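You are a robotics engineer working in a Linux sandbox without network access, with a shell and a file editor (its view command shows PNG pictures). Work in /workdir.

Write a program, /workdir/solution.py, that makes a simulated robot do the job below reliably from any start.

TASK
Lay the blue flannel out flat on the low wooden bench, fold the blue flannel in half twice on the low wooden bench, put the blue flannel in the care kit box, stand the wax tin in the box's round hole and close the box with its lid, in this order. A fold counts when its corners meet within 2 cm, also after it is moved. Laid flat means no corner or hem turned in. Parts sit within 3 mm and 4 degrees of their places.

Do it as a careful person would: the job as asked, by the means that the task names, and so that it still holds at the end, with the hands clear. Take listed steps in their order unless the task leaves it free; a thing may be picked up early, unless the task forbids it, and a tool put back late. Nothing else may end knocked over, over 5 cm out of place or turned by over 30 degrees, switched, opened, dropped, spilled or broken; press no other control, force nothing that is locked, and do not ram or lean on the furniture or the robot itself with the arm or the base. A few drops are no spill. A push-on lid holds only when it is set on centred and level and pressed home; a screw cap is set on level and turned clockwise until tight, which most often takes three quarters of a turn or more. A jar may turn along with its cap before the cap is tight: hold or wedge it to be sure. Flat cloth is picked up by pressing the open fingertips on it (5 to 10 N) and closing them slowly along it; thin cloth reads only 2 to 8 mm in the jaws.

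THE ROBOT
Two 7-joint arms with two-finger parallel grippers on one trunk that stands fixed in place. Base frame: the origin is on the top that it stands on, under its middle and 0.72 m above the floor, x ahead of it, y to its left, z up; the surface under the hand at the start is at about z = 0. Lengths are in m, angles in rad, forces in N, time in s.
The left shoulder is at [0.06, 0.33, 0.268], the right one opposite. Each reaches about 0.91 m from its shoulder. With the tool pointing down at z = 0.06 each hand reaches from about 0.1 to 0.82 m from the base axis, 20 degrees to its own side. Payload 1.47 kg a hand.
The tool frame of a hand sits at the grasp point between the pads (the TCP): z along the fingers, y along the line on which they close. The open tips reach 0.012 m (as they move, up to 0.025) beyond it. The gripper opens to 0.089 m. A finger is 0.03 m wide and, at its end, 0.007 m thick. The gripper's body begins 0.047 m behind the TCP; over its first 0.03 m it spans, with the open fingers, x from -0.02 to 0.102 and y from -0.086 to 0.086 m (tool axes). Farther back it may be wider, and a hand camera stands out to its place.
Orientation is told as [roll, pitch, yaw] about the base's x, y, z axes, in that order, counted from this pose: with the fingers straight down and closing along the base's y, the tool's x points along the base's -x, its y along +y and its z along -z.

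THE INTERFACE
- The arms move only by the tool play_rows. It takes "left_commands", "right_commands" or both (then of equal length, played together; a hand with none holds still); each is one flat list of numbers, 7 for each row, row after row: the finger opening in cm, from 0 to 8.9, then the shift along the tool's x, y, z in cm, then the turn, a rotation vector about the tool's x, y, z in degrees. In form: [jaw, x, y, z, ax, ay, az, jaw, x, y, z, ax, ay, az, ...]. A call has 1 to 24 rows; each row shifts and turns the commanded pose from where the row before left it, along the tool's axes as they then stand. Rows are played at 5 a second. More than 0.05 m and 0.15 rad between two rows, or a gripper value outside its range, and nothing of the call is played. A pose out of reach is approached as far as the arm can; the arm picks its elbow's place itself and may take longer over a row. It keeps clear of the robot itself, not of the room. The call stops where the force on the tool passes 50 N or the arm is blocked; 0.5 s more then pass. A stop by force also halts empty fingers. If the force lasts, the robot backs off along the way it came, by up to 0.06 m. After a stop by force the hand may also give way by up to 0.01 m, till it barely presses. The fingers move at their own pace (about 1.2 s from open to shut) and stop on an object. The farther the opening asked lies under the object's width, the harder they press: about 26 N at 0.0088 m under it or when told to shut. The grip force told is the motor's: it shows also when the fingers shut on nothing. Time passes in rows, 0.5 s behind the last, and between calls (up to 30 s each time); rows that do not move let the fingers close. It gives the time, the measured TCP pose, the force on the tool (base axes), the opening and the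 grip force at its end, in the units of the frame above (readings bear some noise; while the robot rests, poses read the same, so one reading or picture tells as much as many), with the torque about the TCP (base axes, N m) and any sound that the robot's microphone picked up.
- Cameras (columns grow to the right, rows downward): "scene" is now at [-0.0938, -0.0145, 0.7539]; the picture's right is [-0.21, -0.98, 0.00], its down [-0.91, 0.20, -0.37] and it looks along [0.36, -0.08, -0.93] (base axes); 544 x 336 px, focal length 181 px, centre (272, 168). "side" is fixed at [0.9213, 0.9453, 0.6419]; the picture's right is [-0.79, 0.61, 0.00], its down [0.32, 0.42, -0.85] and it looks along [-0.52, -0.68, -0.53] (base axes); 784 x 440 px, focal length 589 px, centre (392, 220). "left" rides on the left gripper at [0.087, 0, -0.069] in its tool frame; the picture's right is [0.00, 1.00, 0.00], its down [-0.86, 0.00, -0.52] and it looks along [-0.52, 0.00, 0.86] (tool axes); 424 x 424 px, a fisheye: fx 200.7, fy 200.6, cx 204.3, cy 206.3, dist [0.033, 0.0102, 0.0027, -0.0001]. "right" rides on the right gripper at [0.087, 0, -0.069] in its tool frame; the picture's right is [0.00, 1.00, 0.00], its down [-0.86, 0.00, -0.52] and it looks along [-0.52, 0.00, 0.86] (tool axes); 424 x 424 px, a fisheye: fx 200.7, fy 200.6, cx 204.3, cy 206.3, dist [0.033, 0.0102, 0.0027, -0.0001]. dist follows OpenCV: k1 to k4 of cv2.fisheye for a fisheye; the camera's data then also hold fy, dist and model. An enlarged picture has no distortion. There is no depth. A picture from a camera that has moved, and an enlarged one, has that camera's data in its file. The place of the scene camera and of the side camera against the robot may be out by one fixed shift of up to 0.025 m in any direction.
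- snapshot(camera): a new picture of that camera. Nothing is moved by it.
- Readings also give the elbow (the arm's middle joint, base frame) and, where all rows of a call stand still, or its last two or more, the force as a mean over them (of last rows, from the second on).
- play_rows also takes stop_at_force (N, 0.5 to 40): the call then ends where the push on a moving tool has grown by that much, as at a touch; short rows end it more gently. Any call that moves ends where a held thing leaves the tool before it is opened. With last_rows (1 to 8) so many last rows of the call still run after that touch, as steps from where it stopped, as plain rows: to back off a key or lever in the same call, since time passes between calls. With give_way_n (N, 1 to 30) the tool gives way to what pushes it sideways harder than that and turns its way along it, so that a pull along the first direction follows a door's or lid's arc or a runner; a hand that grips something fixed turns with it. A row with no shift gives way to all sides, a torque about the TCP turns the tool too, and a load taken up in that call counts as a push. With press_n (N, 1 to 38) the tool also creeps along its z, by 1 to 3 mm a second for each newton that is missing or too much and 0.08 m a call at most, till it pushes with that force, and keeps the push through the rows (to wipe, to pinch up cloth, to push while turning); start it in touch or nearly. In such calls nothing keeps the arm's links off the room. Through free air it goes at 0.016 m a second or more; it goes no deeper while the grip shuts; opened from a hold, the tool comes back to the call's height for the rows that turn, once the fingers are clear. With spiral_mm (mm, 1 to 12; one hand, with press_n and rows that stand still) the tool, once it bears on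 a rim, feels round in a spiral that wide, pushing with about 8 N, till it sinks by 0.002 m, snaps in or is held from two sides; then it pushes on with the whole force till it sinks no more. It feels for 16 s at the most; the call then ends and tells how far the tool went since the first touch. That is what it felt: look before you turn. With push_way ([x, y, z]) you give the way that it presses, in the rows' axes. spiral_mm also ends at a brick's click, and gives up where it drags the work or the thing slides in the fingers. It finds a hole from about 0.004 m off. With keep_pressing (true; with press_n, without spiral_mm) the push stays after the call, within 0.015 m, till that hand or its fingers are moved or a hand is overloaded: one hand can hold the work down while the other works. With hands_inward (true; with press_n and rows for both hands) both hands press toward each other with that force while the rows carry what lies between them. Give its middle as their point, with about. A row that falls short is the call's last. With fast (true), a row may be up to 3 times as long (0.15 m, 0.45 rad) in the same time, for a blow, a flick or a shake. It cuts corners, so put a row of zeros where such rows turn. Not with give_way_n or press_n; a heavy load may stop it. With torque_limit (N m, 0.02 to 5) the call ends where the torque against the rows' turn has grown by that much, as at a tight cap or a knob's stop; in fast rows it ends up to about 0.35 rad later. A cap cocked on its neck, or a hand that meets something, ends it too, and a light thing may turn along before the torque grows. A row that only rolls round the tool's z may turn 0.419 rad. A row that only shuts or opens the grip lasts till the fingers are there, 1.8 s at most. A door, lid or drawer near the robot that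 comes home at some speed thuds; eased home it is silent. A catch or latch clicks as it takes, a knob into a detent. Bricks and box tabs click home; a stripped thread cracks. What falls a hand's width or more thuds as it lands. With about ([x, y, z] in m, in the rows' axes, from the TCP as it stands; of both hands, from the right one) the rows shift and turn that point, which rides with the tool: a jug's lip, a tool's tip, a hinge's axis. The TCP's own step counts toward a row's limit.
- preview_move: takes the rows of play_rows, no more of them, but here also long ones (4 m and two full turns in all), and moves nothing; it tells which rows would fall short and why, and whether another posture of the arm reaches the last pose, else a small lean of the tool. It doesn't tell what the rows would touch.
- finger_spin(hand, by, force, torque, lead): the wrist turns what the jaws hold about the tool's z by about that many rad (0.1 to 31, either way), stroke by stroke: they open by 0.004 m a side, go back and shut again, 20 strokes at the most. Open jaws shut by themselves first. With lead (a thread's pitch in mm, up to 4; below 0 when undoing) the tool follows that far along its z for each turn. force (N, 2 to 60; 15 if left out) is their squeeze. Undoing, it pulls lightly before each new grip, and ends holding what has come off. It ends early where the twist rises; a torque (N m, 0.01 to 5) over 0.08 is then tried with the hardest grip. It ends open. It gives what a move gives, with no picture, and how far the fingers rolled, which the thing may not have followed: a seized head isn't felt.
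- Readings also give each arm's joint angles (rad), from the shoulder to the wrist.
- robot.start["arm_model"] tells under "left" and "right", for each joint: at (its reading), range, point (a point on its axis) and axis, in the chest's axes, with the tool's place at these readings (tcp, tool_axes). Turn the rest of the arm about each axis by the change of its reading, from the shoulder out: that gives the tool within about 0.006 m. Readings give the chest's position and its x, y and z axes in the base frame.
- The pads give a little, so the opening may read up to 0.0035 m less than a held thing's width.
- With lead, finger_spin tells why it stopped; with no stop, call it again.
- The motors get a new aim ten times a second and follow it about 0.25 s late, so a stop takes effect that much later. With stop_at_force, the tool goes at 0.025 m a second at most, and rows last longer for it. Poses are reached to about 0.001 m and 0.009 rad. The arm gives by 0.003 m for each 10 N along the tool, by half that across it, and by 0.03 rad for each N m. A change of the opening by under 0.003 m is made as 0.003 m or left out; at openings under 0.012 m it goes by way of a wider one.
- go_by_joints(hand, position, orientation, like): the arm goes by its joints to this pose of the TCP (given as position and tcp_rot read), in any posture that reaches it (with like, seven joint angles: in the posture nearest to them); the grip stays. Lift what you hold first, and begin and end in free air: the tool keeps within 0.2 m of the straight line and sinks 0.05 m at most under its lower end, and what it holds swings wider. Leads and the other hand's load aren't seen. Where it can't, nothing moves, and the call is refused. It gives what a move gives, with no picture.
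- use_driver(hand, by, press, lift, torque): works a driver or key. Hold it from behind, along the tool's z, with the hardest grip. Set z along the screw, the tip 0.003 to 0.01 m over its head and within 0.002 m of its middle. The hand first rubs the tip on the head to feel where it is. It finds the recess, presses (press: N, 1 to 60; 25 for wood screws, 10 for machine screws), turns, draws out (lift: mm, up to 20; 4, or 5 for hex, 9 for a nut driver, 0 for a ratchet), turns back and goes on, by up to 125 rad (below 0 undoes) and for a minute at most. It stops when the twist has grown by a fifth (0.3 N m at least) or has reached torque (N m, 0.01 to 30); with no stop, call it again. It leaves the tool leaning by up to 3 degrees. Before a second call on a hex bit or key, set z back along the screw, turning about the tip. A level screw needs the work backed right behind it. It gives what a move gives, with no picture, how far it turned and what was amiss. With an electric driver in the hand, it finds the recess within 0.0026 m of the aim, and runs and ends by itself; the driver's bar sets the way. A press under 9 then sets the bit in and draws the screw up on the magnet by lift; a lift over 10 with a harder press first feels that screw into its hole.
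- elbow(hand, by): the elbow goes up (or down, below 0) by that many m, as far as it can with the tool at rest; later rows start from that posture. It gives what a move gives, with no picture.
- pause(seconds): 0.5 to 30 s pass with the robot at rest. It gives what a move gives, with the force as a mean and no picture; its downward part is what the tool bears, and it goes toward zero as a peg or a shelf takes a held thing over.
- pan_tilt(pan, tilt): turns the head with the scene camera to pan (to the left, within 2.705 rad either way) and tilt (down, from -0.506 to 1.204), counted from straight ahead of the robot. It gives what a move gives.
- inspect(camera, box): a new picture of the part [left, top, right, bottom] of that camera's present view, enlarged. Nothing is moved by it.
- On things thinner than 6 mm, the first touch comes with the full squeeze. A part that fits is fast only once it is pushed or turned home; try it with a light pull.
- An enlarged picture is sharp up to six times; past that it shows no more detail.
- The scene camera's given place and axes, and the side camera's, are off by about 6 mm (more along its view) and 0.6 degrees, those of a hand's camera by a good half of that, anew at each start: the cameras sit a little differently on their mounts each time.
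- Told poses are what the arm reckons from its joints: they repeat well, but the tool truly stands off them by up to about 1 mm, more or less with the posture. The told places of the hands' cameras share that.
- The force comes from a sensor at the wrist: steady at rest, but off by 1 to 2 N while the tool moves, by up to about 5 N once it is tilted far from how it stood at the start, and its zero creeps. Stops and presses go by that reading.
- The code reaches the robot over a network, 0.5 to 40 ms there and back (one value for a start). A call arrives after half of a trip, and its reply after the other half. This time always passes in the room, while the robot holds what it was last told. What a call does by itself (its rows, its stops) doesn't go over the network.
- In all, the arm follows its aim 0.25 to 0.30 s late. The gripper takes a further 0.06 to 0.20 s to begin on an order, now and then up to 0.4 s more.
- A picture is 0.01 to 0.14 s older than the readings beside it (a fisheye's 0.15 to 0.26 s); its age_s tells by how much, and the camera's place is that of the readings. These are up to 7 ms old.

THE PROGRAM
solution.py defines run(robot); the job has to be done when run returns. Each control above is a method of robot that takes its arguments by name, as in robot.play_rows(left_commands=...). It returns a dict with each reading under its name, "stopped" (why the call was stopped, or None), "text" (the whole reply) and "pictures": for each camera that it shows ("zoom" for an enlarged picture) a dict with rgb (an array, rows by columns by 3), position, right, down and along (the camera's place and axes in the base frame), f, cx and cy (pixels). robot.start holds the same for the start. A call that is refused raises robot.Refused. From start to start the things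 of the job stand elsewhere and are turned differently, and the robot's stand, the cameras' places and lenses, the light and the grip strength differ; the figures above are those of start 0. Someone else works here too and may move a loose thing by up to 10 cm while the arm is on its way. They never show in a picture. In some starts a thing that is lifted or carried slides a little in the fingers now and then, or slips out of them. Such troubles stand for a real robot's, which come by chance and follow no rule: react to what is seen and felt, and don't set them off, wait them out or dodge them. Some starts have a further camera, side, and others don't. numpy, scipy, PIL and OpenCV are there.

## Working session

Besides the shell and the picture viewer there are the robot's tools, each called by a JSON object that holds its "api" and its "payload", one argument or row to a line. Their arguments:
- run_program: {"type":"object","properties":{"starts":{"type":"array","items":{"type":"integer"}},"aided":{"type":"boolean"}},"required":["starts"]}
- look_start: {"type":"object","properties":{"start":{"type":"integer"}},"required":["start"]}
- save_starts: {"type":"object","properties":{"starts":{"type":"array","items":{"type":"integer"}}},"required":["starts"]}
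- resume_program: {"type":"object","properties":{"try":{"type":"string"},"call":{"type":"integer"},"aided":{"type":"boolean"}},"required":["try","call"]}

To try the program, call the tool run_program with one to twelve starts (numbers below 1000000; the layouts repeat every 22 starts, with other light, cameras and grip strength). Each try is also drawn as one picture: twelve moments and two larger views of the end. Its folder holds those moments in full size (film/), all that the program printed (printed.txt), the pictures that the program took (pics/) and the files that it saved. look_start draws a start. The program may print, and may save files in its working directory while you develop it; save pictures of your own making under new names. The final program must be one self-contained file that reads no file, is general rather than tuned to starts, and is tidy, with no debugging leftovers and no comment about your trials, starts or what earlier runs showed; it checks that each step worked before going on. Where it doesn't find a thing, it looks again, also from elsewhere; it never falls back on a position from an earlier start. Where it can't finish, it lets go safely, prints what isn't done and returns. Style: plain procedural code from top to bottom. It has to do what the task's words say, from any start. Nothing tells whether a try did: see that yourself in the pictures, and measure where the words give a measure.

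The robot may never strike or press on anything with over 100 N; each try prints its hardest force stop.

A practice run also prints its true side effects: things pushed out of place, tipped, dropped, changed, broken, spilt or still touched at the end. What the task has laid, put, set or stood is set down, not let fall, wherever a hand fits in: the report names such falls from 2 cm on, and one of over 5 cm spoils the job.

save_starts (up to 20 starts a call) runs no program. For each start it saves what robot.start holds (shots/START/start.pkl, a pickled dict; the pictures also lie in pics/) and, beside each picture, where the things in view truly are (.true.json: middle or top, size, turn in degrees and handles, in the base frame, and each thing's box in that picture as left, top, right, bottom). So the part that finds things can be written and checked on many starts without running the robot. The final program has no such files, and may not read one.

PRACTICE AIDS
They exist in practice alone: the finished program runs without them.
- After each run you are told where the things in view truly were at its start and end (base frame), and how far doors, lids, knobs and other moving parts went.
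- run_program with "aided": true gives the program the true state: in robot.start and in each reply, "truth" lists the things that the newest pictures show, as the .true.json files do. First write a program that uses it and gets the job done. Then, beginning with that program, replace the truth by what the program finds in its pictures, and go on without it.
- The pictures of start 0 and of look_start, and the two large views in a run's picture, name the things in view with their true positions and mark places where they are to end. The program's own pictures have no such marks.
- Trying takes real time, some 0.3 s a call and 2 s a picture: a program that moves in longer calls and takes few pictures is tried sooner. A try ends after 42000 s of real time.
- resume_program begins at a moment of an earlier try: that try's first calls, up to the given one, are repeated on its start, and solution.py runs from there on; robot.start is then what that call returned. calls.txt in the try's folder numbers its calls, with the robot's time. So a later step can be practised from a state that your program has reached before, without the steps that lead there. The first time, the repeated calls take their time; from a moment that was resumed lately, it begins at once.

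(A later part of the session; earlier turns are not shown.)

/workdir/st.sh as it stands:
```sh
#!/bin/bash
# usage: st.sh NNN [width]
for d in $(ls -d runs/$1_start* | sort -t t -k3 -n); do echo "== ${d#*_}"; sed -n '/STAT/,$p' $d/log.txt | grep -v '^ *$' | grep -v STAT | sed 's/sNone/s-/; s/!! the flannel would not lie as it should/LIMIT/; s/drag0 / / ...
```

```bash
cd /workdir && cat src/clothact.py
```

```text
# ---------------------------------------------------------------- gripping the flannel

def come_down(grips):
    """From above onto the flannel, ready to stop at anything hard."""
    must(move({hand: changed(grip, z=0.05) for hand, grip in grips.items()}, jaw_step=0.02))
    if move(grips, step=0.01, stop_at_force=12):
        must(move(grips, step=0.005, stop_at_force=12))


def wait_for_grip(hands):
    for _ in range(2):
        if min(ROBOT[hand + "_grasp_force"] for hand in hands) < 15:
            call("pause", seconds=0.6)
    note_bite(hands)


def squeeze(tracks, press):
    """Presses the open fingertips on the cloth and shuts them along it."""
    if play({hand: track[:1] * 2 + track for hand, track in tracks.items()}, press_n=press):
        play({hand: [changed(measured(hand), jaw=min(p[6], width(hand))) for p in track] for hand, track in tracks.items()}, press_n=press)
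    wait_for_grip(tracks)


def with_opening(p, jaw):
    """The pose with another opening and the fingertips as high as before: wide open, the fingers reach less far."""
    return np.r_[p[:3] + tool_axes(p)[:, 2] * np.interp(jaw, (0.04, 0.06, 0.075, OPEN), (0, 0.004, 0.008, 0.013)), p[3:6], jaw]


def levelled(grips):
    """Presses the open fingertips on the cloth; returns the grips rolled so that both fingers of each hand bear alike."""
    come_down({hand: with_opening(grip, grip[6]) for hand, grip in grips.items()})
    free = {hand: np.array(ROBOT[hand + "_torque"]) for hand in grips}
    for _ in range(2):
        play({hand: [with_opening(grip, grip[6])] * 4 for hand, grip in grips.items()}, press_n=7)
        twist = {hand: (ROBOT[hand + "_torque"] - free[hand])[:2] @ heading(grip[3]) for hand, grip in grips.items()}
        log("twist", twist)
        grips = {hand: tipped(grip, -left_of(heading(grip[3])), 0.04 * twist[hand]) for hand, grip in grips.items()}
    return grips


def shutting(grip):
    return [with_opening(grip, jaw) for jaw in (*np.linspace(grip[6], 0.013, 4), 0)]


def gather(grips, press=7):
    """Pushes the flannel up into a ridge between the fingertips."""
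    squeeze({hand: shutting(grip) for hand, grip in levelled(grips).items()}, press)


def skim(grips, most):
    """Gathers the top of the flannel alone, with no more push than it takes. A hand that gets too little tries again a
    little farther in, one that gets too much tries clear of the ridge that it has made."""
    for thickest in (most, most, most, 0.012):
        STAT.append("skim")
        gather(grips, 4.5)
        ways = {hand: left_of(heading(grip[3])) for hand, grip in grips.items()}
        grips = {hand: changed(grip, xy=grip[:2] + ways[hand] * np.copysign(0.023 if width(hand) > most else 0.005, ways[hand] @ (AT["flannel"] - grip[:2])))
                 for hand, grip in grips.items() if not 0.00195 < width(hand) < thickest}
        if not grips:
            return
        let_go(grips, 0.035)
    raise Trouble("the fingers caught nothing")


def scoop(hand, grip, inward):
    """One finger pushes the edge of the layers up against the other, which holds them down and gives way a little, so that
    the top layer doesn't bunch."""
    jaws = np.r_[np.arange(grip[6], 0.0125, -0.005), 0, 0]
    shares = np.minimum((grip[6] - jaws) / (grip[6] - 0.007), 1)
    come_down({hand: grip})
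    squeeze({hand: [changed(grip, xy=grip[:2] + inward * share * (grip[6] + 0.007) / 2, jaw=jaw) for jaw, share in zip(jaws, shares)]}, 8)


def let_go(hands, opening=0.04, press=3):
    """Opens the fingers while they press, which flattens what they held, and draws the hands up."""
    jaws = [0, 0, 0, *np.linspace(0.0133, opening, round(opening / 0.013))]
    play({hand: [with_opening(measured(hand), jaw) for jaw in jaws] for hand in hands}, press_n=press)
    up = {hand: [changed(measured(hand), z=0.035, jaw=opening), leaned(hand, changed(measured(hand), z=0.1, jaw=opening, toward=(0, 0)))] for hand in hands}
    if move(up, step=[0.015, 0.04]):
        must(move(up, step=[0.015, 0.04]))


def free_hands():
    """Sets down whatever the hands hold, opens them and raises them, away from the other arm's shoulder."""
    for hand in sorted(HANDS, key=lambda hand: np.linalg.norm(measured(hand)[:2] - SHOULDER[other(hand)])):
        if holds(hand) and not holds(other(hand)):
            move({hand: changed(measured(hand), z=0.007)}, step=0.02, stop_at_force=5)
        if JAW[hand] == 0:
            move({hand: changed(measured(hand), jaw=width(hand) + 0.025)}, rest=2)
        p = measured(hand)
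        out = p[:2] - SHOULDER[other(hand)]
        if p[2] < 0.09 or np.linalg.norm(out) < 0.22:
            clear = changed(p, xy=p[:2] + unit(out) * max(0.26 - np.linalg.norm(out), 0), z=max(p[2], 0.12), toward=(0, 0))
            move({hand: leaned(hand, clear)}, step=0.02, stop_at_force=20)


# ---------------------------------------------------------------- laying the flannel flat
# A corner has its point, its two hems, and a side: which of them leads to the corner that the other hand takes.

def carried(p, pivot, to, turn):
    """A pose after the flannel has been turned about the pivot and brought with it to another place."""
    return np.r_[to + spun(p[:2] - pivot, turn), p[2], p[3] + turn, spun(p[4:6], turn), p[6]]


def carried_corner(corner, to):
    """A gripped corner as it lies when the hand has gone on to another pose."""
    grip, turn = corner["grip"], to[3] - corner["grip"][3]
    return dict(corner, grip=to, point=to[:2] + spun(corner["point"] - grip[:2], turn), hems=spun(corner["hems"], turn))


def with_grip(corner, misses):
    """The corner with a grip across a hem, short of the tip, the outer finger just off the cloth and the inner one clear of
    folds. After a miss it is the other hem, after more the bite is wider."""
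    side, wider = corner["side"], 0.01 * min(misses // 2, 2)
    side ^= int(corner["runs"][1 - side] < min(40, corner["runs"][side])) ^ misses % 2
    hem = corner["hems"][side]
    return dict(corner, grip=pose(corner["point"] + 0.021 * hem + (0.015 + wider / 2) * left_of(hem) * (1 - 2 * side), 0.007, angle_of(hem), 0.04 + wider))


def dragged(hand, corner, anchor):
    """The hand's pose when it has dragged a gripped corner away from the anchor."""
    end = drag_end(hand, anchor, corner["grip"][:2])
    return pose(end, 0.02, corner["grip"][3] + wrap(angle_of(anchor - end) - angle_of(corner["hems"].sum(0))), 0)


def spread_plan(corners, first, held):
    """The paths of both hands till the flannel lies at the work place, or None. The first hand brings its corner to held
    before the other takes its own."""
    trailing = 1 - 2 * corners["right"]["side"]
    centre, along = work_place(trailing)
    back = trailing * left_of(along)
    line = centre - back * (SIDE / 2 - 0.012)
    taken = {**corners, first: carried_corner(corners[first], held)}
    across = unit(taken["left"]["grip"][:2] - taken["right"]["grip"][:2])
    half, paths = (SIDE - sum((corner["grip"][:2] - corner["point"]) @ corner["hems"][corner["side"]] for corner in taken.values())) / 2, {}
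    for hand, sign in zip(HANDS, (1, -1)):
        grip, hem = taken[hand]["grip"], taken[hand]["hems"][taken[hand]["side"]]
        yaw = grip[3] + wrap(angle_of(-sign * across) - angle_of(hem)) + wrap(angle_of(along) - angle_of(across))
        taking = [corners[hand]["grip"], held, held] if hand == first else [changed(grip, z=ABSENT), changed(grip, z=0.1), grip]
        paths[hand] = taking + [changed(grip, xy=grip[:2] - 0.008 * sign * across, z=0.12, jaw=0),
                                pose(line + 0.36 * back + (half - 0.024) * sign * along, 0.275, yaw, 0), pose(line + half * sign * along, 0.01, yaw, 0)]
    paths = best_turns(paths)
    return paths and {"paths": paths, "centre": centre, "along": along, "back": back, "line": line,
                      "halves": half + np.array([-0.029, -0.02, -0.013, -0.008, -0.004, -0.001, 0.002, 0.0045, 0.007])}


def tease(corners):
    """Presses shut fingertips on the very tips of corners and draws them out of the heap, clear of its pleats."""
    paths = {}
    for hand, corner in corners.items():
        out, straighter = -unit(corner["hems"].sum(0)), int(np.argmax(corner["runs"]))
        way = spun(-corner["hems"][straighter], 0.8 - 1.6 * straighter)
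        choices = [free_stretch(hand, corner["point"] - 0.005 * out, spun(way, turn), 0.07 - 0.02 * abs(turn), -5, 0.015) for turn in (0, 0.4, -0.4, 0.8, -0.8, 1.2, -1.2)]
        paths[hand] = max(choices, key=lambda path: np.linalg.norm(path[2] - path[1]) if path else -1)
        STAT.append("tease %s%s(%d,%d):%.0f" % (hand[0], corner_name(corner["point"]), *corner["runs"], 1000 * np.linalg.norm(paths[hand][2] - paths[hand][1]) if paths[hand] else -1))
    if len(paths) > 1 and all(paths.values()):
        before, after = (np.linalg.norm((paths["left"][k] - paths["right"][k])[:2]) for k in (1, 2))
        share = np.clip((0.272 - before) / max(after - before, 0.001), 0.4, 1)
        STAT.append("share%.2f" % share)
        paths = {hand: [*path[:2], path[1] + share * (path[2] - path[1])] for hand, path in paths.items()}
    if not stroke(paths, 5) and len(paths) > 1:
        STAT.append("singly")
        for hand, path in paths.items():
            stroke({hand: path}, 5)


def take_corner(hand, corner, misses):
    """Tells whether the fingers got a sound bite. They don't shut on more than one layer: that would tangle the flannel."""
    grip = leaned(hand, corner["grip"])
    travel({hand: leaned(hand, changed(grip, z=0.1))})
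    come_down({hand: grip})
    play({hand: [grip] * 4}, press_n=7)
    STAT.append("(%d,%d)z%.1f" % (*corner["runs"], 1000 * measured(hand)[2]))
    if measured(hand)[2] > 0.0015 + 0.0005 * misses:
        must(move({hand: leaned(hand, changed(grip, z=0.1, toward=(0, 0)))}))
        tease({hand: corner})
        return False
    squeeze({hand: list(np.linspace(changed(grip, z=measured(hand)[2]), changed(grip, z=measured(hand)[2], jaw=0), 5))}, 7)
    if 0.0017 < width(hand) < 0.012:
        return True
    let_go([hand], grip[6])
    return False


def first_corner(view, misses):
    """Chooses two neighbouring corners. Returns the hand that takes the surer one, the corners, the plan, and whether the
    second has to be looked for again once the first has been pulled."""
    found, outline = corners_around("left", view["outline"])
    lid_gaps = point_gaps(outline, footprint("lid"))
    under_lid = lid_gaps.min() < 0.012
    for doubt, a, b in neighbours(found, outline)[:8]:
        for corners in sorted(({"left": a, "right": b}, {"left": b, "right": a}), key=lambda c: -pair_room(c["left"]["point"], c["right"]["point"])):
            corners = {hand: with_grip(corner, misses) for hand, corner in corners.items()}
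            room = {hand: min(finger_room(corner["grip"]) - 0.002, reach_room(hand, corner["grip"][:2], 0.02) + 0.01) for hand, corner in corners.items()}
            first = min(HANDS, key=lambda hand: corners[hand]["doubt"] + 100 * (room[hand] < 0) + 3.5 * (hand == "right")
                        + 8 * (under_lid and np.linalg.norm(corners[hand]["point"] - outline[lid_gaps.argmin()]) < 0.12))
            if room[first] < 0 or corners[first]["doubt"] > 4.5:
                continue
            grip, away = corners[first]["grip"], corners[first]["grip"][:2] - corners[other(first)]["grip"][:2]
            if not under_lid and room[other(first)] > 0 and doubt < 6.5 and pair_room(corners["left"]["point"], corners["right"]["point"]) > -0.06:
                for pull in np.maximum(np.array([0.14, 0.18, 0.21, 0.24]) - np.linalg.norm(away), 0):
                    held = changed(grip, xy=grip[:2] + unit(away) * pull, z=0.012, jaw=0)
                    plan = finger_room(held) > 0 and spread_plan(corners, first, held)
                    if plan:
                        note_pair(corners, first, held)
                        return first, corners, plan, pull > 0.045
            tail = lid_gaps.argmin() if under_lid else np.linalg.norm(outline - grip[:2], axis=1).argmax()
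            held = dragged(first, corners[first], outline[tail])
            moved = carried_corner(corners[first], held)
            hem = unit(moved["hems"].sum(0) + moved["hems"][moved["side"]])
            corners[other(first)] = with_grip({"point": moved["point"] + 0.28 * hem, "hems": np.array([-hem, -hem]), "runs": (0, 0), "side": 1 - moved["side"]}, 0)
            plan = spread_plan(corners, first, held)
            log("pair", doubt, first, corners, held, bool(plan))
            if plan:
                note_pair(corners, first, held)
                return first, corners, plan, True
    raise Trouble("no corner can be taken")


def second_corner(first, corner, near, misses):
    """Looks with the free hand for the neighbour of the corner that the first hand holds."""
    hand, choices = other(first), []
    for found, side in product(corners_around(hand, rectangle(near, 0, (0.21, 0.21)))[0], (0, 1)):
        chord = corner["point"] - found["point"]
        misfit = max(np.linalg.norm(chord) - 0.305, 0) * 200 + max(0.23 - np.linalg.norm(chord), 0) * 20 + 2.5 * (1 - found["hems"][side] @ unit(chord))
        choices.append((found["doubt"] + misfit + 10 * min(np.linalg.norm(found["point"] - near), 0.1) + (side == corner["side"]), dict(found, side=side)))
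    for (doubt, found), more in product(sorted(choices, key=lambda choice: choice[0]), (0, 1)):
        if doubt < 8 and np.linalg.norm(corner["point"] - found["point"]) > 0.12:
            corners = {first: dict(corner, side=1 - found["side"]), hand: with_grip(found, misses + more)}
            plan = finger_room(corners[hand]["grip"]) > 0.002 and reach_room(hand, corners[hand]["grip"][:2], 0.02) > -0.01 and spread_plan(corners, first, corner["grip"])
            log("second", doubt, corners[hand], bool(plan))
            if plan:
                note_pair(corners, first, corner["grip"])
                return corners, plan
    raise Trouble("no second corner can be taken")


def trail(hand, end):
    """Lays what hangs from one hand out in a line, from above the anchor to the end."""
    must(move({hand: [leaned(hand, changed(end, xy=hanging_anchor(hand), z=0.3)), end]}, step=0.035))
    AT["flannel"] = (hanging_anchor(hand) + end[:2]) / 2


def hanging_anchor(hand):
    return work_place(-1)[0] + np.array([0.04, -0.17] if hand == "left" else [0.0, 0.19])


def pull_taut(plan):
    """Moves the raised hands apart till the hem between them pulls; returns half their distance."""
    tops, along = {hand: path[4] for hand, path in plan["paths"].items()}, plan["along"]
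    middle, pulls = (tops["left"][:2] + tops["right"][:2]) / 2, []
    for half in plan["halves"]:
        must(move({hand: leaned(hand, changed(tops[hand], xy=middle + sign * along * half)) for hand, sign in zip(HANDS, (1, -1))}))
        pulls.append((np.array(ROBOT["right_wrist_force"]) - ROBOT["left_wrist_force"])[:2] @ along / 2)
        if pulls[-1] > min(pulls[0], 0.3) + 0.6:
< truncated lines 257-447 >
...         if stroke({hand: free_stretch(hand, end - inset * way, way, pull) for hand, end, way in zip(HANDS, ends, ways)}, 5):
                STAT.append("diag %s%s in%.0f pull%.1f" % (corner_name(ends[0]), corner_name(ends[1]), 1000 * inset, 1000 * pull))
                return
    raise Trouble("the flannel can't be pulled square")


# ---------------------------------------------------------------- folding the flannel

def tipped(p, way, angle):
    """The pose with the wrist tipped along way about the fingertips."""
    return pose_of(p[:3], Rot.from_rotvec(np.r_[left_of(way) * angle, 0]).as_matrix() @ tool_axes(p), p[3], p[6])


def leave_crease(hands, way, ahead, rise, opening):
    """Opens the fingers backward and draws the hands away forward, so that the crease lies down."""
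    paths = {}
    for hand in hands:
        p = changed(measured(hand), jaw=0.016)
        closing = tool_axes(p)[:, 1]
        p[:3] -= 0.004 * closing * np.sign(closing[:2] @ way)
        away = changed(p, xy=p[:2] + ahead * way, z=p[2] + rise, jaw=opening)
        paths[hand] = [p, away, leaned(hand, changed(away, z=0.1, toward=(0, 0)))]
    must(move({hand: path[0] for hand, path in paths.items()}, rest=2))
    must(move({hand: path[1:] for hand, path in paths.items()}, step=[0.008, 0.03]))


def fold_plan(grips, low, tip, outlook):
    """The hands' paths for a fold: they take the flannel on the line of the fold, lift it till both halves hang, and lay
    them down together, tipped forward. The half that faces along the way comes to lie underneath."""
    hang = (SIDE - grips["left"][6]) / 2
    landing = ((hang + 0.08, hang + 0.029, 0), (hang - 0.01, hang - 0.015, 0.3 * tip), (0.02 + 0.5 * low, low + 0.011, tip), (0.5 * low - 0.005, low, tip))
    middle, way, turn = landing_place(grips, landing, outlook)
    pivot, crease, paths = (grips["left"][:2] + grips["right"][:2]) / 2, middle + crease_ahead(grips) * way, {}
    share = next((share for share in (1, 0.8, 0.6, 0.4, 0.2) if all(
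        within_reach(hand, tipped(carried(grip, pivot, crease + 0.035 * way, turn), way, share * tip)) for hand, grip in grips.items())), 0)
    STAT.append("way%.0f turn%.0f tip%.2f" % (np.degrees(angle_of(way)), np.degrees(turn), share * tip))
    for hand, grip in grips.items():
        down = [tipped(changed(carried(grip, pivot, crease - behind * way, turn), z=z, jaw=0), way, share * angle) for behind, z, angle in landing]
        top = changed(grip, z=down[0][2], jaw=0)
        paths[hand] = np.array([grip, top, carried(top, pivot, (pivot + crease - landing[0][0] * way) / 2, turn / 2)] + down)
    paths = best_turns(paths)
    if paths is None:
        raise Trouble("the hands have no room to fold")
    log("fold paths", paths, way_gap(paths["left"], paths["right"]))
    return {"paths": paths, "pivot": pivot, "middle": middle, "way": way, "turn": turn}


def fold(plan, take, creases):
    """creases: the ways that the creases face which the flannel has already."""
    paths = plan["paths"]
    travel({hand: changed(path[0], z=0.1) for hand, path in paths.items()})
    take({hand: path[0] for hand, path in paths.items()})
    for hand, path in paths.items():
        inward = unit(plan["pivot"] - path[0, :2])
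        path[:, :2] += spun(inward * ((measured(hand) - path[0])[:2] @ inward - 0.0005), path[:, 3] - path[0, 3])
    AT["flannel"], AT["creases"] = plan["middle"], [spun(known, plan["turn"]) for known in creases] + [plan["way"]]
    must(move({hand: path[1:4] for hand, path in paths.items()}, step=0.025, rest=2))
    note_bite(paths)
    must(move({hand: path[4:] for hand, path in paths.items()}, step=0.02))
    low = paths["left"][-1, 2]
    leave_crease(HANDS, plan["way"], 0.031 + 0.5 * low, 0.017 - low, 0.036)


def take_single(grips):
    gather(grips)
    note_gather(grips)
    if not all(0.0015 < width(hand) < 0.006 and measured(hand)[2] < 0.0032 for hand in HANDS):
        let_go(HANDS, grips["left"][6], 7)
        raise Trouble("the fingers got a poor bite")


def fold_first(view):
    """What a side lacks in length is curled up at the hem that the hands held, if they held only one, so its true middle lies
    toward that hem."""
    corners, held = corners_of(view), AT["hem"]
    sides = (np.roll(corners, -1, 0) - corners) / side_lengths(corners)[:, None]
    curled = np.clip(SIDE + 0.0015 - side_lengths(corners), 0, 0.008) * (sides @ held) * (AT["times laid"] == 1)
    mids = (corners + np.roll(corners, -1, 0) + curled[:, None] * sides) / 2 - 0.001 * held
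    k = max(range(4), key=lambda k: pair_room(mids[k], mids[k - 2]))
    along, grips = unit(mids[k] - mids[k - 2]), {}
    for hand, mid, sign in zip(HANDS, (mids[k], mids[k - 2]), (1, -1)):
        choices = [pose(mid - sign * inset * along, 0.007, angle_of(along), 0.045) for inset in (0.012, 0.02, 0.028, 0.036)]
        grips[hand] = max(choices, key=lambda grip: min(finger_room(grip), 0.006))
    plan = fold_plan(grips, 0.0095, 0.35, lambda middle, way, turn: before_second(middle, way) - 0.015 * (spun(way, -turn) @ held > 0.5))
    if spun(plan["way"], -plan["turn"]) @ held > 0.5: STAT.append("UNDER")
    fold(plan, take_single, [])


def edge_toward(view, out):
    """The middle of the side of the flannel that faces about this way, on its very edge, and the side's normal."""
    corners = corners_of(view)
    sides = np.roll(corners, -1, 0) - corners
    k = cross(out, sides / side_lengths(corners)[:, None]).argmax()
    mid, out = corners[k] + sides[k] / 2, -left_of(unit(sides[k]))
    d = view["outline"] - mid
    near = (np.abs(cross(out, d)) < 0.02) & (np.abs(d @ out) < 0.04)
    return mid + out * np.median(d[near] @ out), out


def scoop_ends(grips, out):
    """One finger of each hand holds both layers down while the other, on the bare bench, pushes their edges up against it."""
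    come_down(grips)
    free, step = {hand: np.array(ROBOT[hand + "_torque"]) for hand in grips}, dict.fromkeys(grips, V["step"])
    for _ in range(4):
        play({hand: [changed(grip, z=min(measured(hand)[2], 0.004), toward=step[hand] / (grip[6] + 0.007) * out)] * 4 for hand, grip in grips.items()}, press_n=8)
        twist = {hand: (ROBOT[hand + "_torque"] - free[hand])[:2] @ left_of(out) for hand in grips}
        STAT.append("\n      " + " ".join("%s step%.1f z%.1f out%.2f side%.2f" % (hand[0], 1000 * step[hand], 1000 * measured(hand)[2], -twist[hand], (ROBOT[hand + "_torque"] - free[hand])[:2] @ out) for hand in grips))
        step = {hand: step[hand] + 0.004 * (twist[hand] + 0.03) for hand in grips}
        if max(abs(value + 0.03) for value in twist.values()) < 0.05:
            break
    note_flap("pressed", grips, 0)
    squeeze({hand: [changed(grip, xy=grip[:2] - out * (grip[6] - max(jaw, 0.005)) / 2, z=measured(hand)[2], jaw=jaw, toward=min(step[hand] / (jaw + 0.007), 0.12) * out)
                    for jaw in (*np.arange(grip[6], 0.0125, -0.004), 0, 0)] for hand, grip in grips.items()}, 8)
    note_flap("taken", grips, 0.1)


def fold_second(view):
    """Takes the end of the doubled flannel at its two corners and lays it on the other end."""
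    corners, out = corners_of(view), toward_box(AT["creases"][0])
    near, far = (sorted(corners[k], key=lambda corner: -corner @ left_of(out)) for k in np.argsort(corners @ out).reshape(2, 2))
    out, bite, paths = unit(sum(far) - sum(near)), V["bite"], {}
    hem_hand = HANDS[int(left_of(out) @ AT["creases"][0] > 0)]
    for hand, sign, start, end in zip(HANDS, (1, -1), far, near):
        side = sign * left_of(out)
        edge, goal = start - 0.007 * side, end - 0.007 * side + 0.007 * out
        held = edge - (bite - 0.002) * out
        paths[hand] = [pose(edge + (0.006 - bite) / 2 * out, 0.008, angle_of(-side), bite + 0.006, 0.06 * out)] + [
            pose(held + share * (goal - held), z, angle_of(-side), 0, 0.03 * side)
            for share, z in ((0, 0.025), (0.3, 0.095), (0.6, 0.1), (0.87, 0.055), (0.99, 0.025), (1, 0.012))]
    log("over", paths, way_gap(paths["left"], paths["right"]))
    paths = best_turns(paths)
    if paths is None:
        raise Trouble("the hands have no room to fold")
    V.update(origin=near[hem_hand == "right"], out=out)
    STAT.append("hem %s axis%.0f bite%.0f" % (hem_hand[0], np.degrees(angle_of(out)), 1000 * bite))
    travel({hand: changed(path[0], z=0.1) for hand, path in paths.items()})
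    hands = HANDS
    for _ in range(3):
        scoop_ends({hand: paths[hand][0] for hand in hands}, out)
        move({hand: path[1] for hand, path in paths.items()}, step=0.01, rest=4)
        note_flap("lifted", {hand: paths[hand][0] for hand in hands}, 0.1)
        hands = [hand for hand in HANDS if width(hand) < (0.003 if hand == hem_hand else 0.0012)]
        if not hands:
            break
        must(move({hand: changed(path[1], z=0.006) for hand, path in paths.items()}, step=0.01))
        must(move({hand: changed(paths[hand][0], z=0.007) for hand in hands}, jaw_step=0.008, rest=2))
    else:
        raise Trouble("the fingers got a poor bite")
    AT["flannel"], AT["creases"] = (sum(near) / 2 + view["centre"]) / 2, [AT["creases"][0], out]
    must(move({hand: path[2:4] for hand, path in paths.items()}, step=0.02))
    note_flap("over", {"left": np.r_[view["centre"], 0.04]}, 0.17)
    must(move({hand: path[4:] for hand, path in paths.items()}, step=0.015))
    note_flap("down", {hem_hand: np.r_[AT["flannel"], 0.01]}, 0.12)
    must(move({hand: changed(path[-1], xy=path[-1][:2] - 0.004 * out, jaw=0.024) for hand, path in paths.items()}, rest=3))
    must(move({hand: [changed(measured(hand), z=0.04), changed(measured(hand), z=0.1)] for hand in HANDS}, step=[0.01, 0.03]))


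def crease_point(view, aside):
    """A place on the last crease, so far beside its middle toward the hems; the way that the crease faces; and how far to the
    left of its middle that place is."""
    crease, out = edge_toward(view, AT["creases"][1])
    left = -np.sign(left_of(out) @ AT["creases"][0]) * aside
    return crease + left * left_of(out), out, left


def draw_stack(point, out, stops, way):
    """Takes the folded flannel by its last crease and draws it through stops (place and height) till the crease faces this way."""
    grip, turn = pose(point - 0.011 * out, 0.01, angle_of(out) + np.pi / 2, 0.042, 0.07 * out), wrap(angle_of(way) - angle_of(out))
    held = changed(grip, xy=point - 0.027 * out, z=0.04, jaw=0, toward=(0, 0))
    path = best_turn("left", [grip, held] + [leaned("left", pose(xy, z, grip[3] + turn, 0)) for xy, z in stops])
    travel({"left": changed(path[0], z=0.1)})
    scoop("left", path[0], -out)
    note_side("scooped")
    must(move({"left": path[1]}, step=0.015, rest=2))
    note_side("lifted")
    if not holds("left"):
        raise Trouble("the fingers caught nothing")
    if width("left") > V["jam"]:
        raise Undone("the layers have bunched between the fingers")
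    AT["flannel"], AT["creases"] = stops[-1][0] - 0.055 * way, [spun(known, turn) for known in AT["creases"]]
    must(move({"left": path[2:]}, step=0.02))
    leave_crease(["left"], way, 0.02, 0.025, 0.026)


def into_box(view):
    """Draws the folded flannel low over the box's near wall onto the felt."""
    locate("box")
    (point, out, left), (felt, forward) = crease_point(view, V["box"]), way_into_box()
    stops = ((-0.17, 0.035), (-0.135, 0.07), (-0.07, 0.07), (0.01, 0.05), (0.055, 0.016))
    draw_stack(point, out, [(felt + left * left_of(forward) + ahead * forward, z) for ahead, z in stops], forward)


def felt_outline():
    return rectangle(way_into_box()[0], AT["box"][2], (0.2, 0.2))


def lies_in_box(view):
    return inside(felt_outline(), view["outline"]) > -0.003


def recover():
    """After a mishap: frees the hands and looks where the things now are."""
    free_hands()
    find_things(sweep(0))


def lay_flat():
    """Looks at the flannel and does the next thing that it needs, till it lies flat and square. Returns that view of it."""
    spreads = teased = misses = failures = pulls = 0
    stroked, grain, AT["hem"] = [], np.zeros(2), None
    while ROBOT["clock"] < PATIENCE:
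        try:
            view = see_flannel(0.39)
            cloth_stat(folds_shown(view), view)
            if view["area"] > 0.7 * SIDE**2:
                AT["creases"] = []
            grain = grain * bool(stroked) + skew(view) * diagonal_turn(view) * (pulls == 0)
            if stroked and folds_shown(view, 0.001 * len(stroked)) == 0:
                excess = skew(view) + 0.003 * np.sign(grain @ diagonal_turn(view))
                if abs(excess) < 0.003 + 0.001 * pulls or pulls == 3:
                    return view
                pulls += 1
                square_up(view, excess)
            elif AT["hem"] is not None and view["area"] > (0.8, 0.95, 0.968, 0.968, np.inf)[len(stroked)] * SIDE**2 and squarely(view) and failures < 2:
                smooth(view, stroked)
            elif AT["creases"] or failures > 1 or misses + teased > 4 or spreads > 3 or point_gaps(view["outline"], footprint("box")).min() < -0.02:
                spreads = teased = misses = failures = pulls = 0
                stroked = []
                if not peel(view):
                    STAT.append("drag out")
                    drag_out(view)
            else:
                stroked, pulls = [], 0
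                outcome, failures = spread(view, misses, teased), 0
                spreads, misses, teased = (spreads + 1, 0, 0) if outcome == "spread" else (spreads, misses + (outcome == "missed"), teased + 1)
        except MISHAPS as trouble:
            note_trouble(trouble)
            failures += 1
            recover()
    raise GivenUp("the flannel would not lie as it should")


def advance(step, view, before, after):
    """Does a step and returns the view of its result. It is repeated only while the flannel still lies as it did."""
    for _ in range(2):
        try:
            step(view)
        except MISHAPS as trouble:
            note_trouble(trouble)
            recover()
        view = see_flannel(0.33 if after == 1 else 0.26)
        stage = folds_shown(view)
        if stage == 2 and lies_in_box(view):
            stage = BOXED
        cloth_stat(stage, view)
        if after > 1 and len(AT["creases"]) == 2: stack_stat(view)
        if stage == after:
            return view
        if stage != before:
            break
    raise Undone("the flannel doesn't lie neatly")


def pack_flannel():
    """Lays the flannel flat, folds it twice and puts it in the box. Where a step leaves it untidy, it starts again."""
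    while True:
        try:
            view = lay_flat()
            view = advance(fold_first, view, 0, 1)
            view = advance(fold_second, view, 1, 2)
            view = advance(into_box, view, 2, BOXED)
            locate("box")
            if lies_in_box(view):
                return
        except (Undone, *MISHAPS) as trouble:
            note_trouble(trouble)
            free_hands()
```

```bash
cd /workdir && ./st.sh 069 250 | sed -n '150,260p'; ls runs/069_start111/pics | head -80; cat seq.py
```

```text
 253s s- a0.29 [34] o0.28 z25: L172 0(-8 4 z1) 1(-4 -9 z14) 2(22 -3 z13) 3(-9 7 z2) !! the flannel doesn't lie neatly
== start122
 33s s- a0.34 [102 114] o0.34 z51: (l2 r3*) tease l2(60,32):70 tease r3(60,46):70 share0.42 
 67s s- a0.36 [114 118] o0.35 z51: (l2* r0) tease r0(44,16):69 
 102s s- a0.40 [122 148 173 218] o0.40 z50: (l2* r3) (40,32)z0.7 l10.8 (60,56)z0.3 r2.8 span259 
 164s s- a0.95 D28/35 [273 278 280 292] o0.93 z16: hem0 286 lx:45/rx:45 
 186s s0 a1.00 D19/21 [288 289 294 296] o0.98 z7: diag 13 in45 pull11.2 
 206s s0 a1.02 D1/1 [292 294 296 296] o1.00 z6: diag 13 in45 pull4.8 LIMIT
== start123
 29s s- a0.29 [ 97 117] o0.28 z55: (l2* r3)drag38 tease l2(60,24):70 tease r3(60,44):70 share0.64 
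 62s s- a0.37 [111 124 143 208] o0.36 z56: (l2* r3) (52,50)z0.0 l2.8 (60,60)z0.1 r2.5 span267 
 129s s- a0.96 D21/14 [277 286 290 294] o0.96 z15: hem0 304 lx:41/rx:41 
 150s s0 a1.00 D20/19 [288 289 293 295] o0.98 z7: diag 13 in45 pull10.7 
 169s s0 a1.00 D1/-2 [289 293 293 294] o0.99 z6: way-76 turn-30 tip0.35 l2.8/r2.8 sym-129,-128,129,132 l2.8/r2.8 
 210s s1 a0.53 [1 6] o0.52 z12: hem l axis15 bite44 
      l step3.0 z-0.7 out0.01 side-0.01 r step3.0 z-1.4 out0.02 side-0.04 
    pressed w50.7/50.7 top12 0(-2 1 z1) 1(-297 -2 z1) 2(-300 3 z1) 3(-3 2 z2) l8.1/r6.4 
    taken w8.1/6.4 top22 0(-6 2 z1) 1(-265 -4 z3) 2(-265 3 z7) 3(-7 3 z2) 
    lifted w4.5/6.4 top38 0(-3 2 z1) 1(-256 -1 z18) 2(-257 5 z23) 3(-4 4 z2) 
    over w4.5/6.4 top118 0(-3 2 z1) 1(-110 -5 z98) 2(-109 2 z103) 3(-4 3 z2) 
    down w4.5/6.4 top31 0(-3 3 z1) 1(-8 -5 z12) 2(-8 3 z16) 3(-5 5 z1) 
 245s s2 a0.30 [38] o0.29 z22: L170 0(-13 -0 z1) 1(6 -3 z17) 2(22 1 z13) 3(-15 3 z2) l5.9 
    scooped w5.9 top30 0(-14 -0 z1) 1(7 -3 z17) 2(22 2 z13) 3(-15 2 z2) 
    lifted w3.9 top56 0(-13 1 z1) 1(5 -4 z18) 2(22 0 z13) 3(-14 3 z2) 
 274s s3 a0.28 [38] o0.28 z28: L168 0(-12 3 z6) 1(1 -5 z24) 2(23 -1 z16) 3(-12 3 z7)
== start126
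 32s s- a0.25 [ 89 118] o0.25 z54: (l2* r3)drag63 tease l2(26,58):70 
 60s s- a0.33 [ 91 117] o0.34 z45: (l2* r3) (42,60)z0.5 l3.3 (60,58)z-0.2 r2.9 span213 
 133s s- a0.94 D14/8 [263 272 282 293] o0.93 z25: hem0 274 lx:45/rx:45 
 158s s- a0.99 D10/14 [277 287 291 294] o0.98 z14: hem1 283 lx:35/rx:35 
 180s s0 a1.00 D14/13 [291 292 295 296] o0.99 z7: diag 13 in45 pull8.7 
 200s s0 a0.99 D-1/-2 [291 291 293 295] o0.98 z7: way-75 turn-30 tip0.35 l2.9/r2.9 sym-131,-131,129,129 l2.9/r2.9 
 240s s1 a0.52 [3 4] o0.52 z11: hem l axis15 bite44 
      l step3.0 z-1.0 out-0.06 side0.02 r step3.0 z-1.3 out0.07 side-0.09 
      l step3.4 z-0.9 out0.09 side-0.06 r step2.8 z-1.3 out0.17 side0.03 
      l step3.1 z-0.9 out0.15 side-0.07 r step2.3 z-1.4 out0.15 side-0.04 
      l step2.7 z-0.8 out0.14 side-0.08 r step1.8 z-1.3 out0.12 side-0.02 
    pressed w50.4/50.4 top11 0(-4 2 z1) 1(-301 -3 z1) 2(-301 -1 z4) 3(-6 1 z3) l4.0/r4.8 
    taken w4.0/4.8 top23 0(-5 2 z1) 1(-256 -14 z4) 2(-257 -4 z4) 3(-7 2 z3) 
    lifted w4.0/4.8 top40 0(-5 2 z1) 1(-254 -11 z22) 2(-255 -0 z22) 3(-7 2 z3) 
    over w4.0/4.8 top121 0(-5 2 z1) 1(-108 -11 z101) 2(-108 -2 z102) 3(-7 2 z3) 
    down w4.0/4.8 top34 0(-5 2 z0) 1(-8 -11 z15) 2(-9 -1 z16) 3(-8 2 z1) 
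 276s s- a0.30 [60] o0.30 z21: L178 0(-22 2 z1) 1(12 -4 z6) 2(35 -1 z6) 3(-25 3 z2) !! the flannel doesn't lie neatly
== start129
 32s s- a0.29 [ 79 113] o0.30 z62: (l2* r3)drag32 (60,60)z0.2 l2.7 (60,60)z0.1 r2.7 span257 
 107s s- a0.97 D26/16 [278 282 287 291] o0.96 z15: hem0 304 lx:41/rx:41 
 129s s0 a1.00 D15/14 [286 287 294 294] o0.98 z7: diag 13 in45 pull8.9 
 148s s0 a1.01 D-1/-2 [288 294 294 296] o1.00 z7: way-81 turn-37 tip0.35 l2.7/r2.7 sym-131,-129,125,131 l2.7/r2.7 
 189s s1 a0.52 [3 5] o0.51 z13: hem l axis9 bite30 
      l step3.0 z0.8 out0.02 side0.11 r step3.0 z0.2 out-0.01 side-0.02 
    pressed w36.0/36.4 top11 0(-5 -3 z1) 1(-300 -6 z1) 2(-299 0 z8) 3(-5 -0 z2) l4.4/r3.6 
    taken w4.4/3.6 top18 0(-10 -4 z1) 1(-274 -8 z1) 2(-276 -2 z5) 3(-11 -1 z2) 
    lifted w4.4/3.6 top37 0(-10 -4 z1) 1(-270 -5 z19) 2(-270 1 z24) 3(-11 -1 z2) 
    over w4.4/3.6 top116 0(-10 -4 z1) 1(-115 -7 z98) 2(-115 -1 z103) 3(-11 -1 z2) 
    down w4.4/3.6 top30 0(-9 -4 z0) 1(-8 -8 z13) 2(-8 -2 z17) 3(-10 -1 z1) 
 222s s- a0.30 [39] o0.29 z21: L172 0(-15 -2 z1) 1(11 -3 z17) 2(20 4 z15) 3(-16 1 z2) !! the flannel doesn't lie neatly
000_left.json
000_left.png
000_right.json
000_right.png
000_scene.json
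000_scene.png
000_side.json
000_side.png
005_left.json
005_left.png
008_left.json
008_left.png
012_left.json
012_left.png
016_left.json
016_left.png
019_left.json
019_left.png
023_left.json
023_left.png
026_left.json
026_left.png
030_left.json
030_left.png
031_zoom.json
031_zoom.png
035_left.json
035_left.png
036_zoom.json
036_zoom.png
039_left.json
039_left.png
040_zoom.json
040_zoom.png
044_left.json
044_left.png
045_zoom.json
045_zoom.png
048_left.json
048_left.png
049_zoom.json
049_zoom.png
063_left.json
063_left.png
064_zoom.json
064_zoom.png
068_left.json
068_left.png
069_zoom.json
069_zoom.png
072_left.json
072_left.png
073_zoom.json
073_zoom.png
077_left.json
077_left.png
078_zoom.json
078_zoom.png
081_left.json
081_left.png
082_zoom.json
082_zoom.png
116_left.json
116_left.png
117_zoom.json
117_zoom.png
131_left.json
131_left.png
132_zoom.json
132_zoom.png
145_left.json
145_left.png
146_zoom.json
146_zoom.png
158_zoom.json
158_zoom.png
167_left.json
167_left.png
168_zoom.json
168_zoom.png
"""seq.py rundir t0 t1 tagregex cols height : montage of pictures in a time window"""
exec(open('/workdir/dev.py').read())
import re
ims=[]
for spec in sys.argv[4:]:
    d,t0,t1=spec.split(':'); d='runs/'+d.replace('_','_start')
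    for e in events(d):
        if float(t0)<=e['clock']<=float(t1) and re.fullmatch(sys.argv[1],e['tag']):
            im=cv2.imread(e['file']); im=(255*(im/255.)**0.55).astype(np.uint8) if e['tag']=='gathered' else im; H=int(sys.argv[3])
            if e['camera']=='side' and im.shape[1]>im.shape[0]*1.4: c=(im.shape[1]-int(im.shape[0]*1.4))//2; im=im[:,c:im.shape[1]-c]
            im=cv2.resize(im,(int(im.shape[1]*H/im.shape[0]),H),interpolation=cv2.INTER_AREA); ims.append(label(im,'%s %.0f %s'%(d[14:],e['clock'],e['tag'])))
n=int(sys.argv[2]); rows=[np.hstack(ims[k:k+n]) for k in range(0,len(ims),n)]; W=max(r.shape[1] for r in rows)
cv2.imwrite('/tmp/a.png',np.vstack([np.pad(r,((0,0),(0,W-r.shape[1]),(0,0))) for r in rows])); print(len(ims))
```

```bash
cd /workdir && cat src/devlog.py; cat src/e10.py; cat src/final.py; cat build.py
```

```text
import pickle, time, traceback
np.set_printoptions(precision=4, suppress=True, linewidth=200)
EVENTS = []
TAG = [""]
SIDECAM = {}
T0 = time.time()

def log(*a):
    with open("log.txt", "a") as f:
        print(f"[{ROBOT.get('clock', 0):6.1f} {time.time() - T0:5.0f}]", *a, file=f)

def note_picture(pic):
    EVENTS.append({"tag": TAG[0], "camera": pic["camera"], "position": pic["position"], "cx": pic["cx"], "clock": ROBOT["clock"], "truth": ROBOT.get("truth"),
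                   "mount": {k: v.copy() for k, v in MOUNT.items()}, "pose": {h: measured(h) for h in HANDS}})
    pickle.dump(EVENTS, open("events.pkl", "wb"))

def truth(name):
    for e in [ROBOT] + EVENTS[::-1] + [ROBOT["robot"].start]:
        for t in e.get("truth") or []:
            if t["name"] == name:
                return t

def show(tag, *hands):
    for h in hands or HANDS:
        log(tag, h, measured(h), "F", ROBOT[h + "_wrist_force"], "w", ROBOT[h + "_grip_width"], ROBOT[h + "_grasp_force"], "q", ROBOT[h + "_joint angles"])

def spy(tag, point, size=0.2):
    start = SIDECAM or ROBOT["robot"].start["pictures"]
    if "side" not in start:
        return
    TAG[0] = tag
    pic = start["side"]
    u, v = project(pic, point)
    r = size * pic["f"] / np.linalg.norm(point - pic["position"])
    box = np.clip([u - r, v - r * 0.56, u + r, v + r * 0.56], 0, [784, 440, 784, 440])
    if box[2] - box[0] > 20 and box[3] - box[1] > 10:
        picture("side", box)
    t = truth("blue flannel")
    log(tag, "true", t["own_corners"], t["top_z"], t["lies_open"])

STAT = []
V = {}

def check(name, place, share):
    t = truth({"box": "care kit box", "lid": "maple box lid", "tin": "red wax tin"}[name])
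    if t:
        log("check", name, TAG[0], "share %.2f" % share, "err mm", ((place[:2] - t["centre"][:2]) * 1000).round(1), "deg", np.degrees(wrap(place[2] - np.radians(t["yaw"]), np.pi)).round(1) * (name != "tin"),
            "z", place[3].round(4), place[4:], "true", t["centre"], t["tilt"])

def cloth_stat(shown, view):
    t = truth("blue flannel")
    text = "\n %.0fs s%s a%.2f" % (ROBOT["clock"], shown, view["area"] / SIDE**2)
    if t:
        oc = np.array(t["own_corners"])
        d = np.sort(np.linalg.norm(oc[:, None] - oc[None], axis=-1)[np.triu_indices(4, 1)])
        log("seen", shown, "true", t["own_corners"], t["lies_open"], t["top_z"])
        d = (d * 1000).round().astype(int)
        if d[0] > 240: text += " D%.0f/%.0f" % (1000 * (np.linalg.norm(oc[0] - oc[2]) - np.linalg.norm(oc[1] - oc[3])), 1000 * skew(view) * (1 if corner_name(corners_of(view)[0]) in "02" else -1))
        text += " %s o%.2f z%.0f" % (d[-1:] if d[-1] < 120 else d[:2] if d[1] < 120 else d[:4], t["lies_open"], t["top_z"] * 1000)
    STAT.append(text + ":")

def note_bite(hands):
    for hand in hands:
        show("bite", hand)
    STAT.append("/".join("%s%.1f" % (hand[0], width(hand) * 1000) for hand in hands))

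def corner_name(point):
    t = truth("blue flannel")
    if not t:
        return "?"
    d = np.linalg.norm(np.array(t["own_corners"])[:, :2] - point, axis=1)
    return str(d.argmin()) if d.min() < 0.012 else "x"

def note_corners(corners):
    log("corners", [(corner_name(c["point"]), c["point"], round(c["doubt"], 1)) for c in corners])

def note_pair(corners, first, held):
    STAT.append("pair(%s)" % " ".join(h[0] + corner_name(corners[h]["point"]) + "*" * (h == first) for h in HANDS) + "drag%.0f" % (1000 * np.linalg.norm(held[:2] - corners[first]["grip"][:2])))

def note_trouble(trouble):
    log(traceback.format_exc())
    STAT.append("!! " + str(trouble).replace("the commanded pose", "|").split("|")[0][:90])

def note_call(name):
    if name not in ("snapshot", "inspect"):
        with open("moves.txt", "a") as f:
            print("%.1f" % ROBOT["clock"], name, *[x for h in HANDS for x in (h[0], measured(h)[:4].round(3), np.round(ROBOT[h + "_joint angles"], 2), ROBOT[h + "_grip_width"], ROBOT[h + "_grasp_force"])], file=f)

def note_gather(grips, hem_hand=None):
    TAG[0] = "gathered"
    for hand in HANDS:
        show("gathered", hand); log("torque", ROBOT[hand + "_torque"])
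    picture(hem_hand or "left", (130, 200, 290, 360))
    t = truth("blue flannel")
    if t:
        a, b = grips["left"][:2], grips["right"][:2]
        oc = np.array(t["own_corners"])
        STAT.append("sym" + ",".join("%.0f" % (1000 * v) for v in cross(unit(a - b), oc[:, :2] - a)))

def note_stack(view, expected):
    if expected < 1 or not squarely(view) or view["area"] > 0.6 * SIDE**2 or "creases" not in AT:
        return
    corners = corners_of(view)
    order = np.argsort(corners @ np.sum(AT["creases"], 0))[:1 if len(AT["creases"]) == 2 else 2]
    boxed = point_gaps(AT["flannel"], footprint("box")) < 0
    for k in order:
        out = unit(unit(corners[k] - corners[k - 1]) + unit(corners[k] - corners[k - 3]))
        at = corners[k] - 0.012 * out
        yaw = best_turn("left", pose(at, 0.1, angle_of(-out), 0), 2 * np.pi)[3]
        for tag, height, ahead in (("stack above", 0.19, 0.0), ("stack aslant", 0.155, 0.11))[len(AT["creases"]) == 1:2 - boxed]:
            TAG[0] = "stack plain"
            try:
                pic = look_down(at, height, yaw, ahead=ahead)
            except Trouble:
                continue
            TAG[0] = tag
            enlarged(pic, np.c_[rectangle(at, 0, (0.06, 0.06)), np.full(4, 0.005)])

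def stack_stat(view=None):
    if view: STAT.append("L%.0f" % (1000 * side_lengths(frame_of(view)).max()))
    t = truth("blue flannel")
    if t:
        oc = np.array(t["own_corners"])
        q = 1000 * (oc[:, :2] - oc[:, :2].mean(0))
        w, c = AT["creases"][-1], AT["creases"][0]
        STAT.append(" ".join("%d(%.0f %.0f z%.0f)" % (k, -q[k] @ w, -q[k] @ c, 1000 * oc[k, 2]) for k in range(4)))

def note_view(hand, tag):
    TAG[0] = "take " + tag
    show(tag, hand)
    picture(hand, (130, 200, 290, 360))

def note_profile(tag, point):
    TAG[0] = tag + " hand"
    picture(V["hem hand"], (90, 110, 330, 350))
    t = truth("blue flannel")
    if t:
        oc, hand = np.array(t["own_corners"]), (measured("left") + measured("right")) / 2
        STAT.append("\n    %s %s" % (tag[5:], np.round(1000 * (hand[2] - oc[:, 2] if tag == "fold top" else (hand[:2] - oc[:, :2]) @ AT["creases"][-1])).astype(int)))
    spy(tag, point, 0.17)

def note_along(tag, way, first=False):
    TAG[0] = "iron " + tag
    picture(V["hem hand"], (90, 130, 330, 370))
    t = truth("blue flannel")
    if first:
        V["origin"] = measured(V["hem hand"])[:2]
    if t:
        oc = np.array(t["own_corners"])
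        STAT.append("\n    %s %s z%.0f F%.1f" % (tag, np.round(1000 * (V["origin"] - oc[:, :2]) @ way).astype(int), 1000 * t["top_z"], ROBOT[V["hem hand"] + "_wrist_force"][2]))
    if V.get("spy"):
        spy("iron side " + tag, np.r_[V["origin"], 0.01], 0.07)

def note_moves(path):
    if not V.get("steps"): return
    for p in path:
        must(move({"left": p}, step=0.02))
        TAG[0] = "draw"; picture("left", (60, 100, 360, 400))
        STAT.append("\n    z%.0f w%.1f" % (1000 * p[2], 1000 * width("left"))); stack_stat()
        spy("draw side", np.r_[p[:2] - 0.04 * AT["creases"][-1], 0.03], 0.12)
    path[:] = path[-1]

def note_side(tag):
    if not V.get("steps"): return
    TAG[0] = "draw " + tag; picture("left", (120, 190, 300, 370))
    t = truth("blue flannel")
    STAT.append("\n    %s w%.1f top%.0f" % (tag, 1000 * width("left"), 1000 * t["top_z"])); stack_stat()


def note_flap(tag, hands, size):
    if not V.get("steps"): return
    for hand in hands:
        TAG[0] = "flap " + tag; picture(hand, (120, 170, 300, 350))
    t = truth("blue flannel")
    oc = np.array(t["own_corners"]); q = 1000 * (oc[:, :2] - V["origin"])
    STAT.append("\n    %s w%.1f/%.1f top%.0f " % (tag, 1000 * width("left"), 1000 * width("right"), 1000 * t["top_z"]) + " ".join("%d(%.0f %.0f z%.0f)" % (k, -q[k] @ V["out"], -q[k] @ AT["creases"][0], 1000 * oc[k, 2]) for k in range(4)))
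    if size: spy("flap side " + tag, np.r_[np.mean([p[:2] for p in hands.values()], 0), 0.02], size)

def run(robot):
    ROBOT.update(robot.start, robot=robot)
    k = int(round(1e4 * sum(robot.start["left_position"] + robot.start["right_position"]))) % 2
    V.update({"steps": 1, "jam": 0.02, "box": 0.015, "step": 0.003, "bite": (0.03, 0.044)[k]})
    try:
        survey()
        view = lay_flat()
        view = advance(fold_first, view, 0, 1)
        view = advance(fold_second, view, 1, 2)
        spy("flap side away", np.r_[AT["flannel"], 0.01], 0.12)
        view = advance(into_box, view, 2, BOXED)
    except (GivenUp, Undone, *MISHAPS) as reason:
        note_trouble(reason)
    log("STAT", *STAT)
# ---------------------------------------------------------------- the job

def persist(step):
    """Repeats a step till it finds its work done."""
    reason = "it doesn't sit in its place"
    for _ in range(10):
        try:
            if step():
                return
        except MISHAPS as trouble:
            note_trouble(trouble)
            reason = str(trouble)
            free_hands()
    raise GivenUp(reason)


def run(robot):
    ROBOT.update(robot.start, robot=robot)
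    undone = ["folding the flannel and putting it in the box", "standing the tin in its hole", "closing the box"]
    try:
        persist(survey)
        STAT.append("@%.0f\n" % ROBOT["clock"])
        pack_flannel()
        STAT.append("@%.0f\n" % ROBOT["clock"])
        undone.pop(0)
        persist(place_tin)
        STAT.append("@%.0f\n" % ROBOT["clock"])
        undone.pop(0)
        persist(place_lid)
        STAT.append("@%.0f\n" % ROBOT["clock"])
        print("Done: the flannel and the tin are in the box and the lid is on.")
    except (GivenUp, *MISHAPS) as reason:
        note_trouble(reason)
        print("Not done: %s (%s)." % (", ".join(undone), reason))
    try:
        free_hands()
        travel({})
    except Trouble as trouble:
        print("The hands could not be parked: %s." % trouble)
    log("STAT", *STAT)
"""build.py MAIN [PATIENCE] -> solution.py with the development logs; build.py tidy -> without them."""
import sys,ast,os,re
main=sys.argv[1]; tidy=main=='tidy'
parts=['head']+['devlog']*(not tidy)+['vis','clothvis','motion','rigid','plan','find','clothact','rigidact']+(['state'] if main[0]=='l' else [])+['final' if tidy else main]
s='\n'.join(open(f'/workdir/src/{p}.py').read() for p in parts)
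if len(sys.argv)>2: s=s.replace('PATIENCE = 1200','PATIENCE = '+sys.argv[2])
s=s.replace('XVAR',os.environ.get('VAR','{}'))
if tidy:
    dev=r'(log|spy|show|check|note_\w+|cloth_stat|stack_stat|STAT\.append)\(|TAG\[0\] ='
    s=''.join(l for l in s.splitlines(True) if not re.match(r'\s*(if [^\n]*: )?(%s)'%dev,l))
    out=[]; L=s.splitlines(True)
    for i,l in enumerate(L):
        m=re.match(r'(\s*)(except .*) as (\w+):\n',l)
        if m:
            body=''
            for n in L[i+1:]:
                if n.strip() and len(n)-len(n.lstrip())<=len(m[1]): break
                body+=n
            if not re.search(r'\b%s\b'%m[3],body): l=m[1]+m[2]+':\n'
        out.append(l)
    s=re.sub(r'\n{4,}','\n\n\n',''.join(out))
    s=re.sub(r'([^\n])\n\n(# -----)',r'\1\n\n\n\2',s)
ast.parse(s); open('/workdir/solution.py','w').write(s)
```

```bash
cd /workdir && python3 seq.py "flap (down|side down|side away)" 4 300 069_111:0:999 069_114:0:999 069_123:0:999 069_129:0:999 069_110:0:999 069_126:0:999
```

```text
14
```

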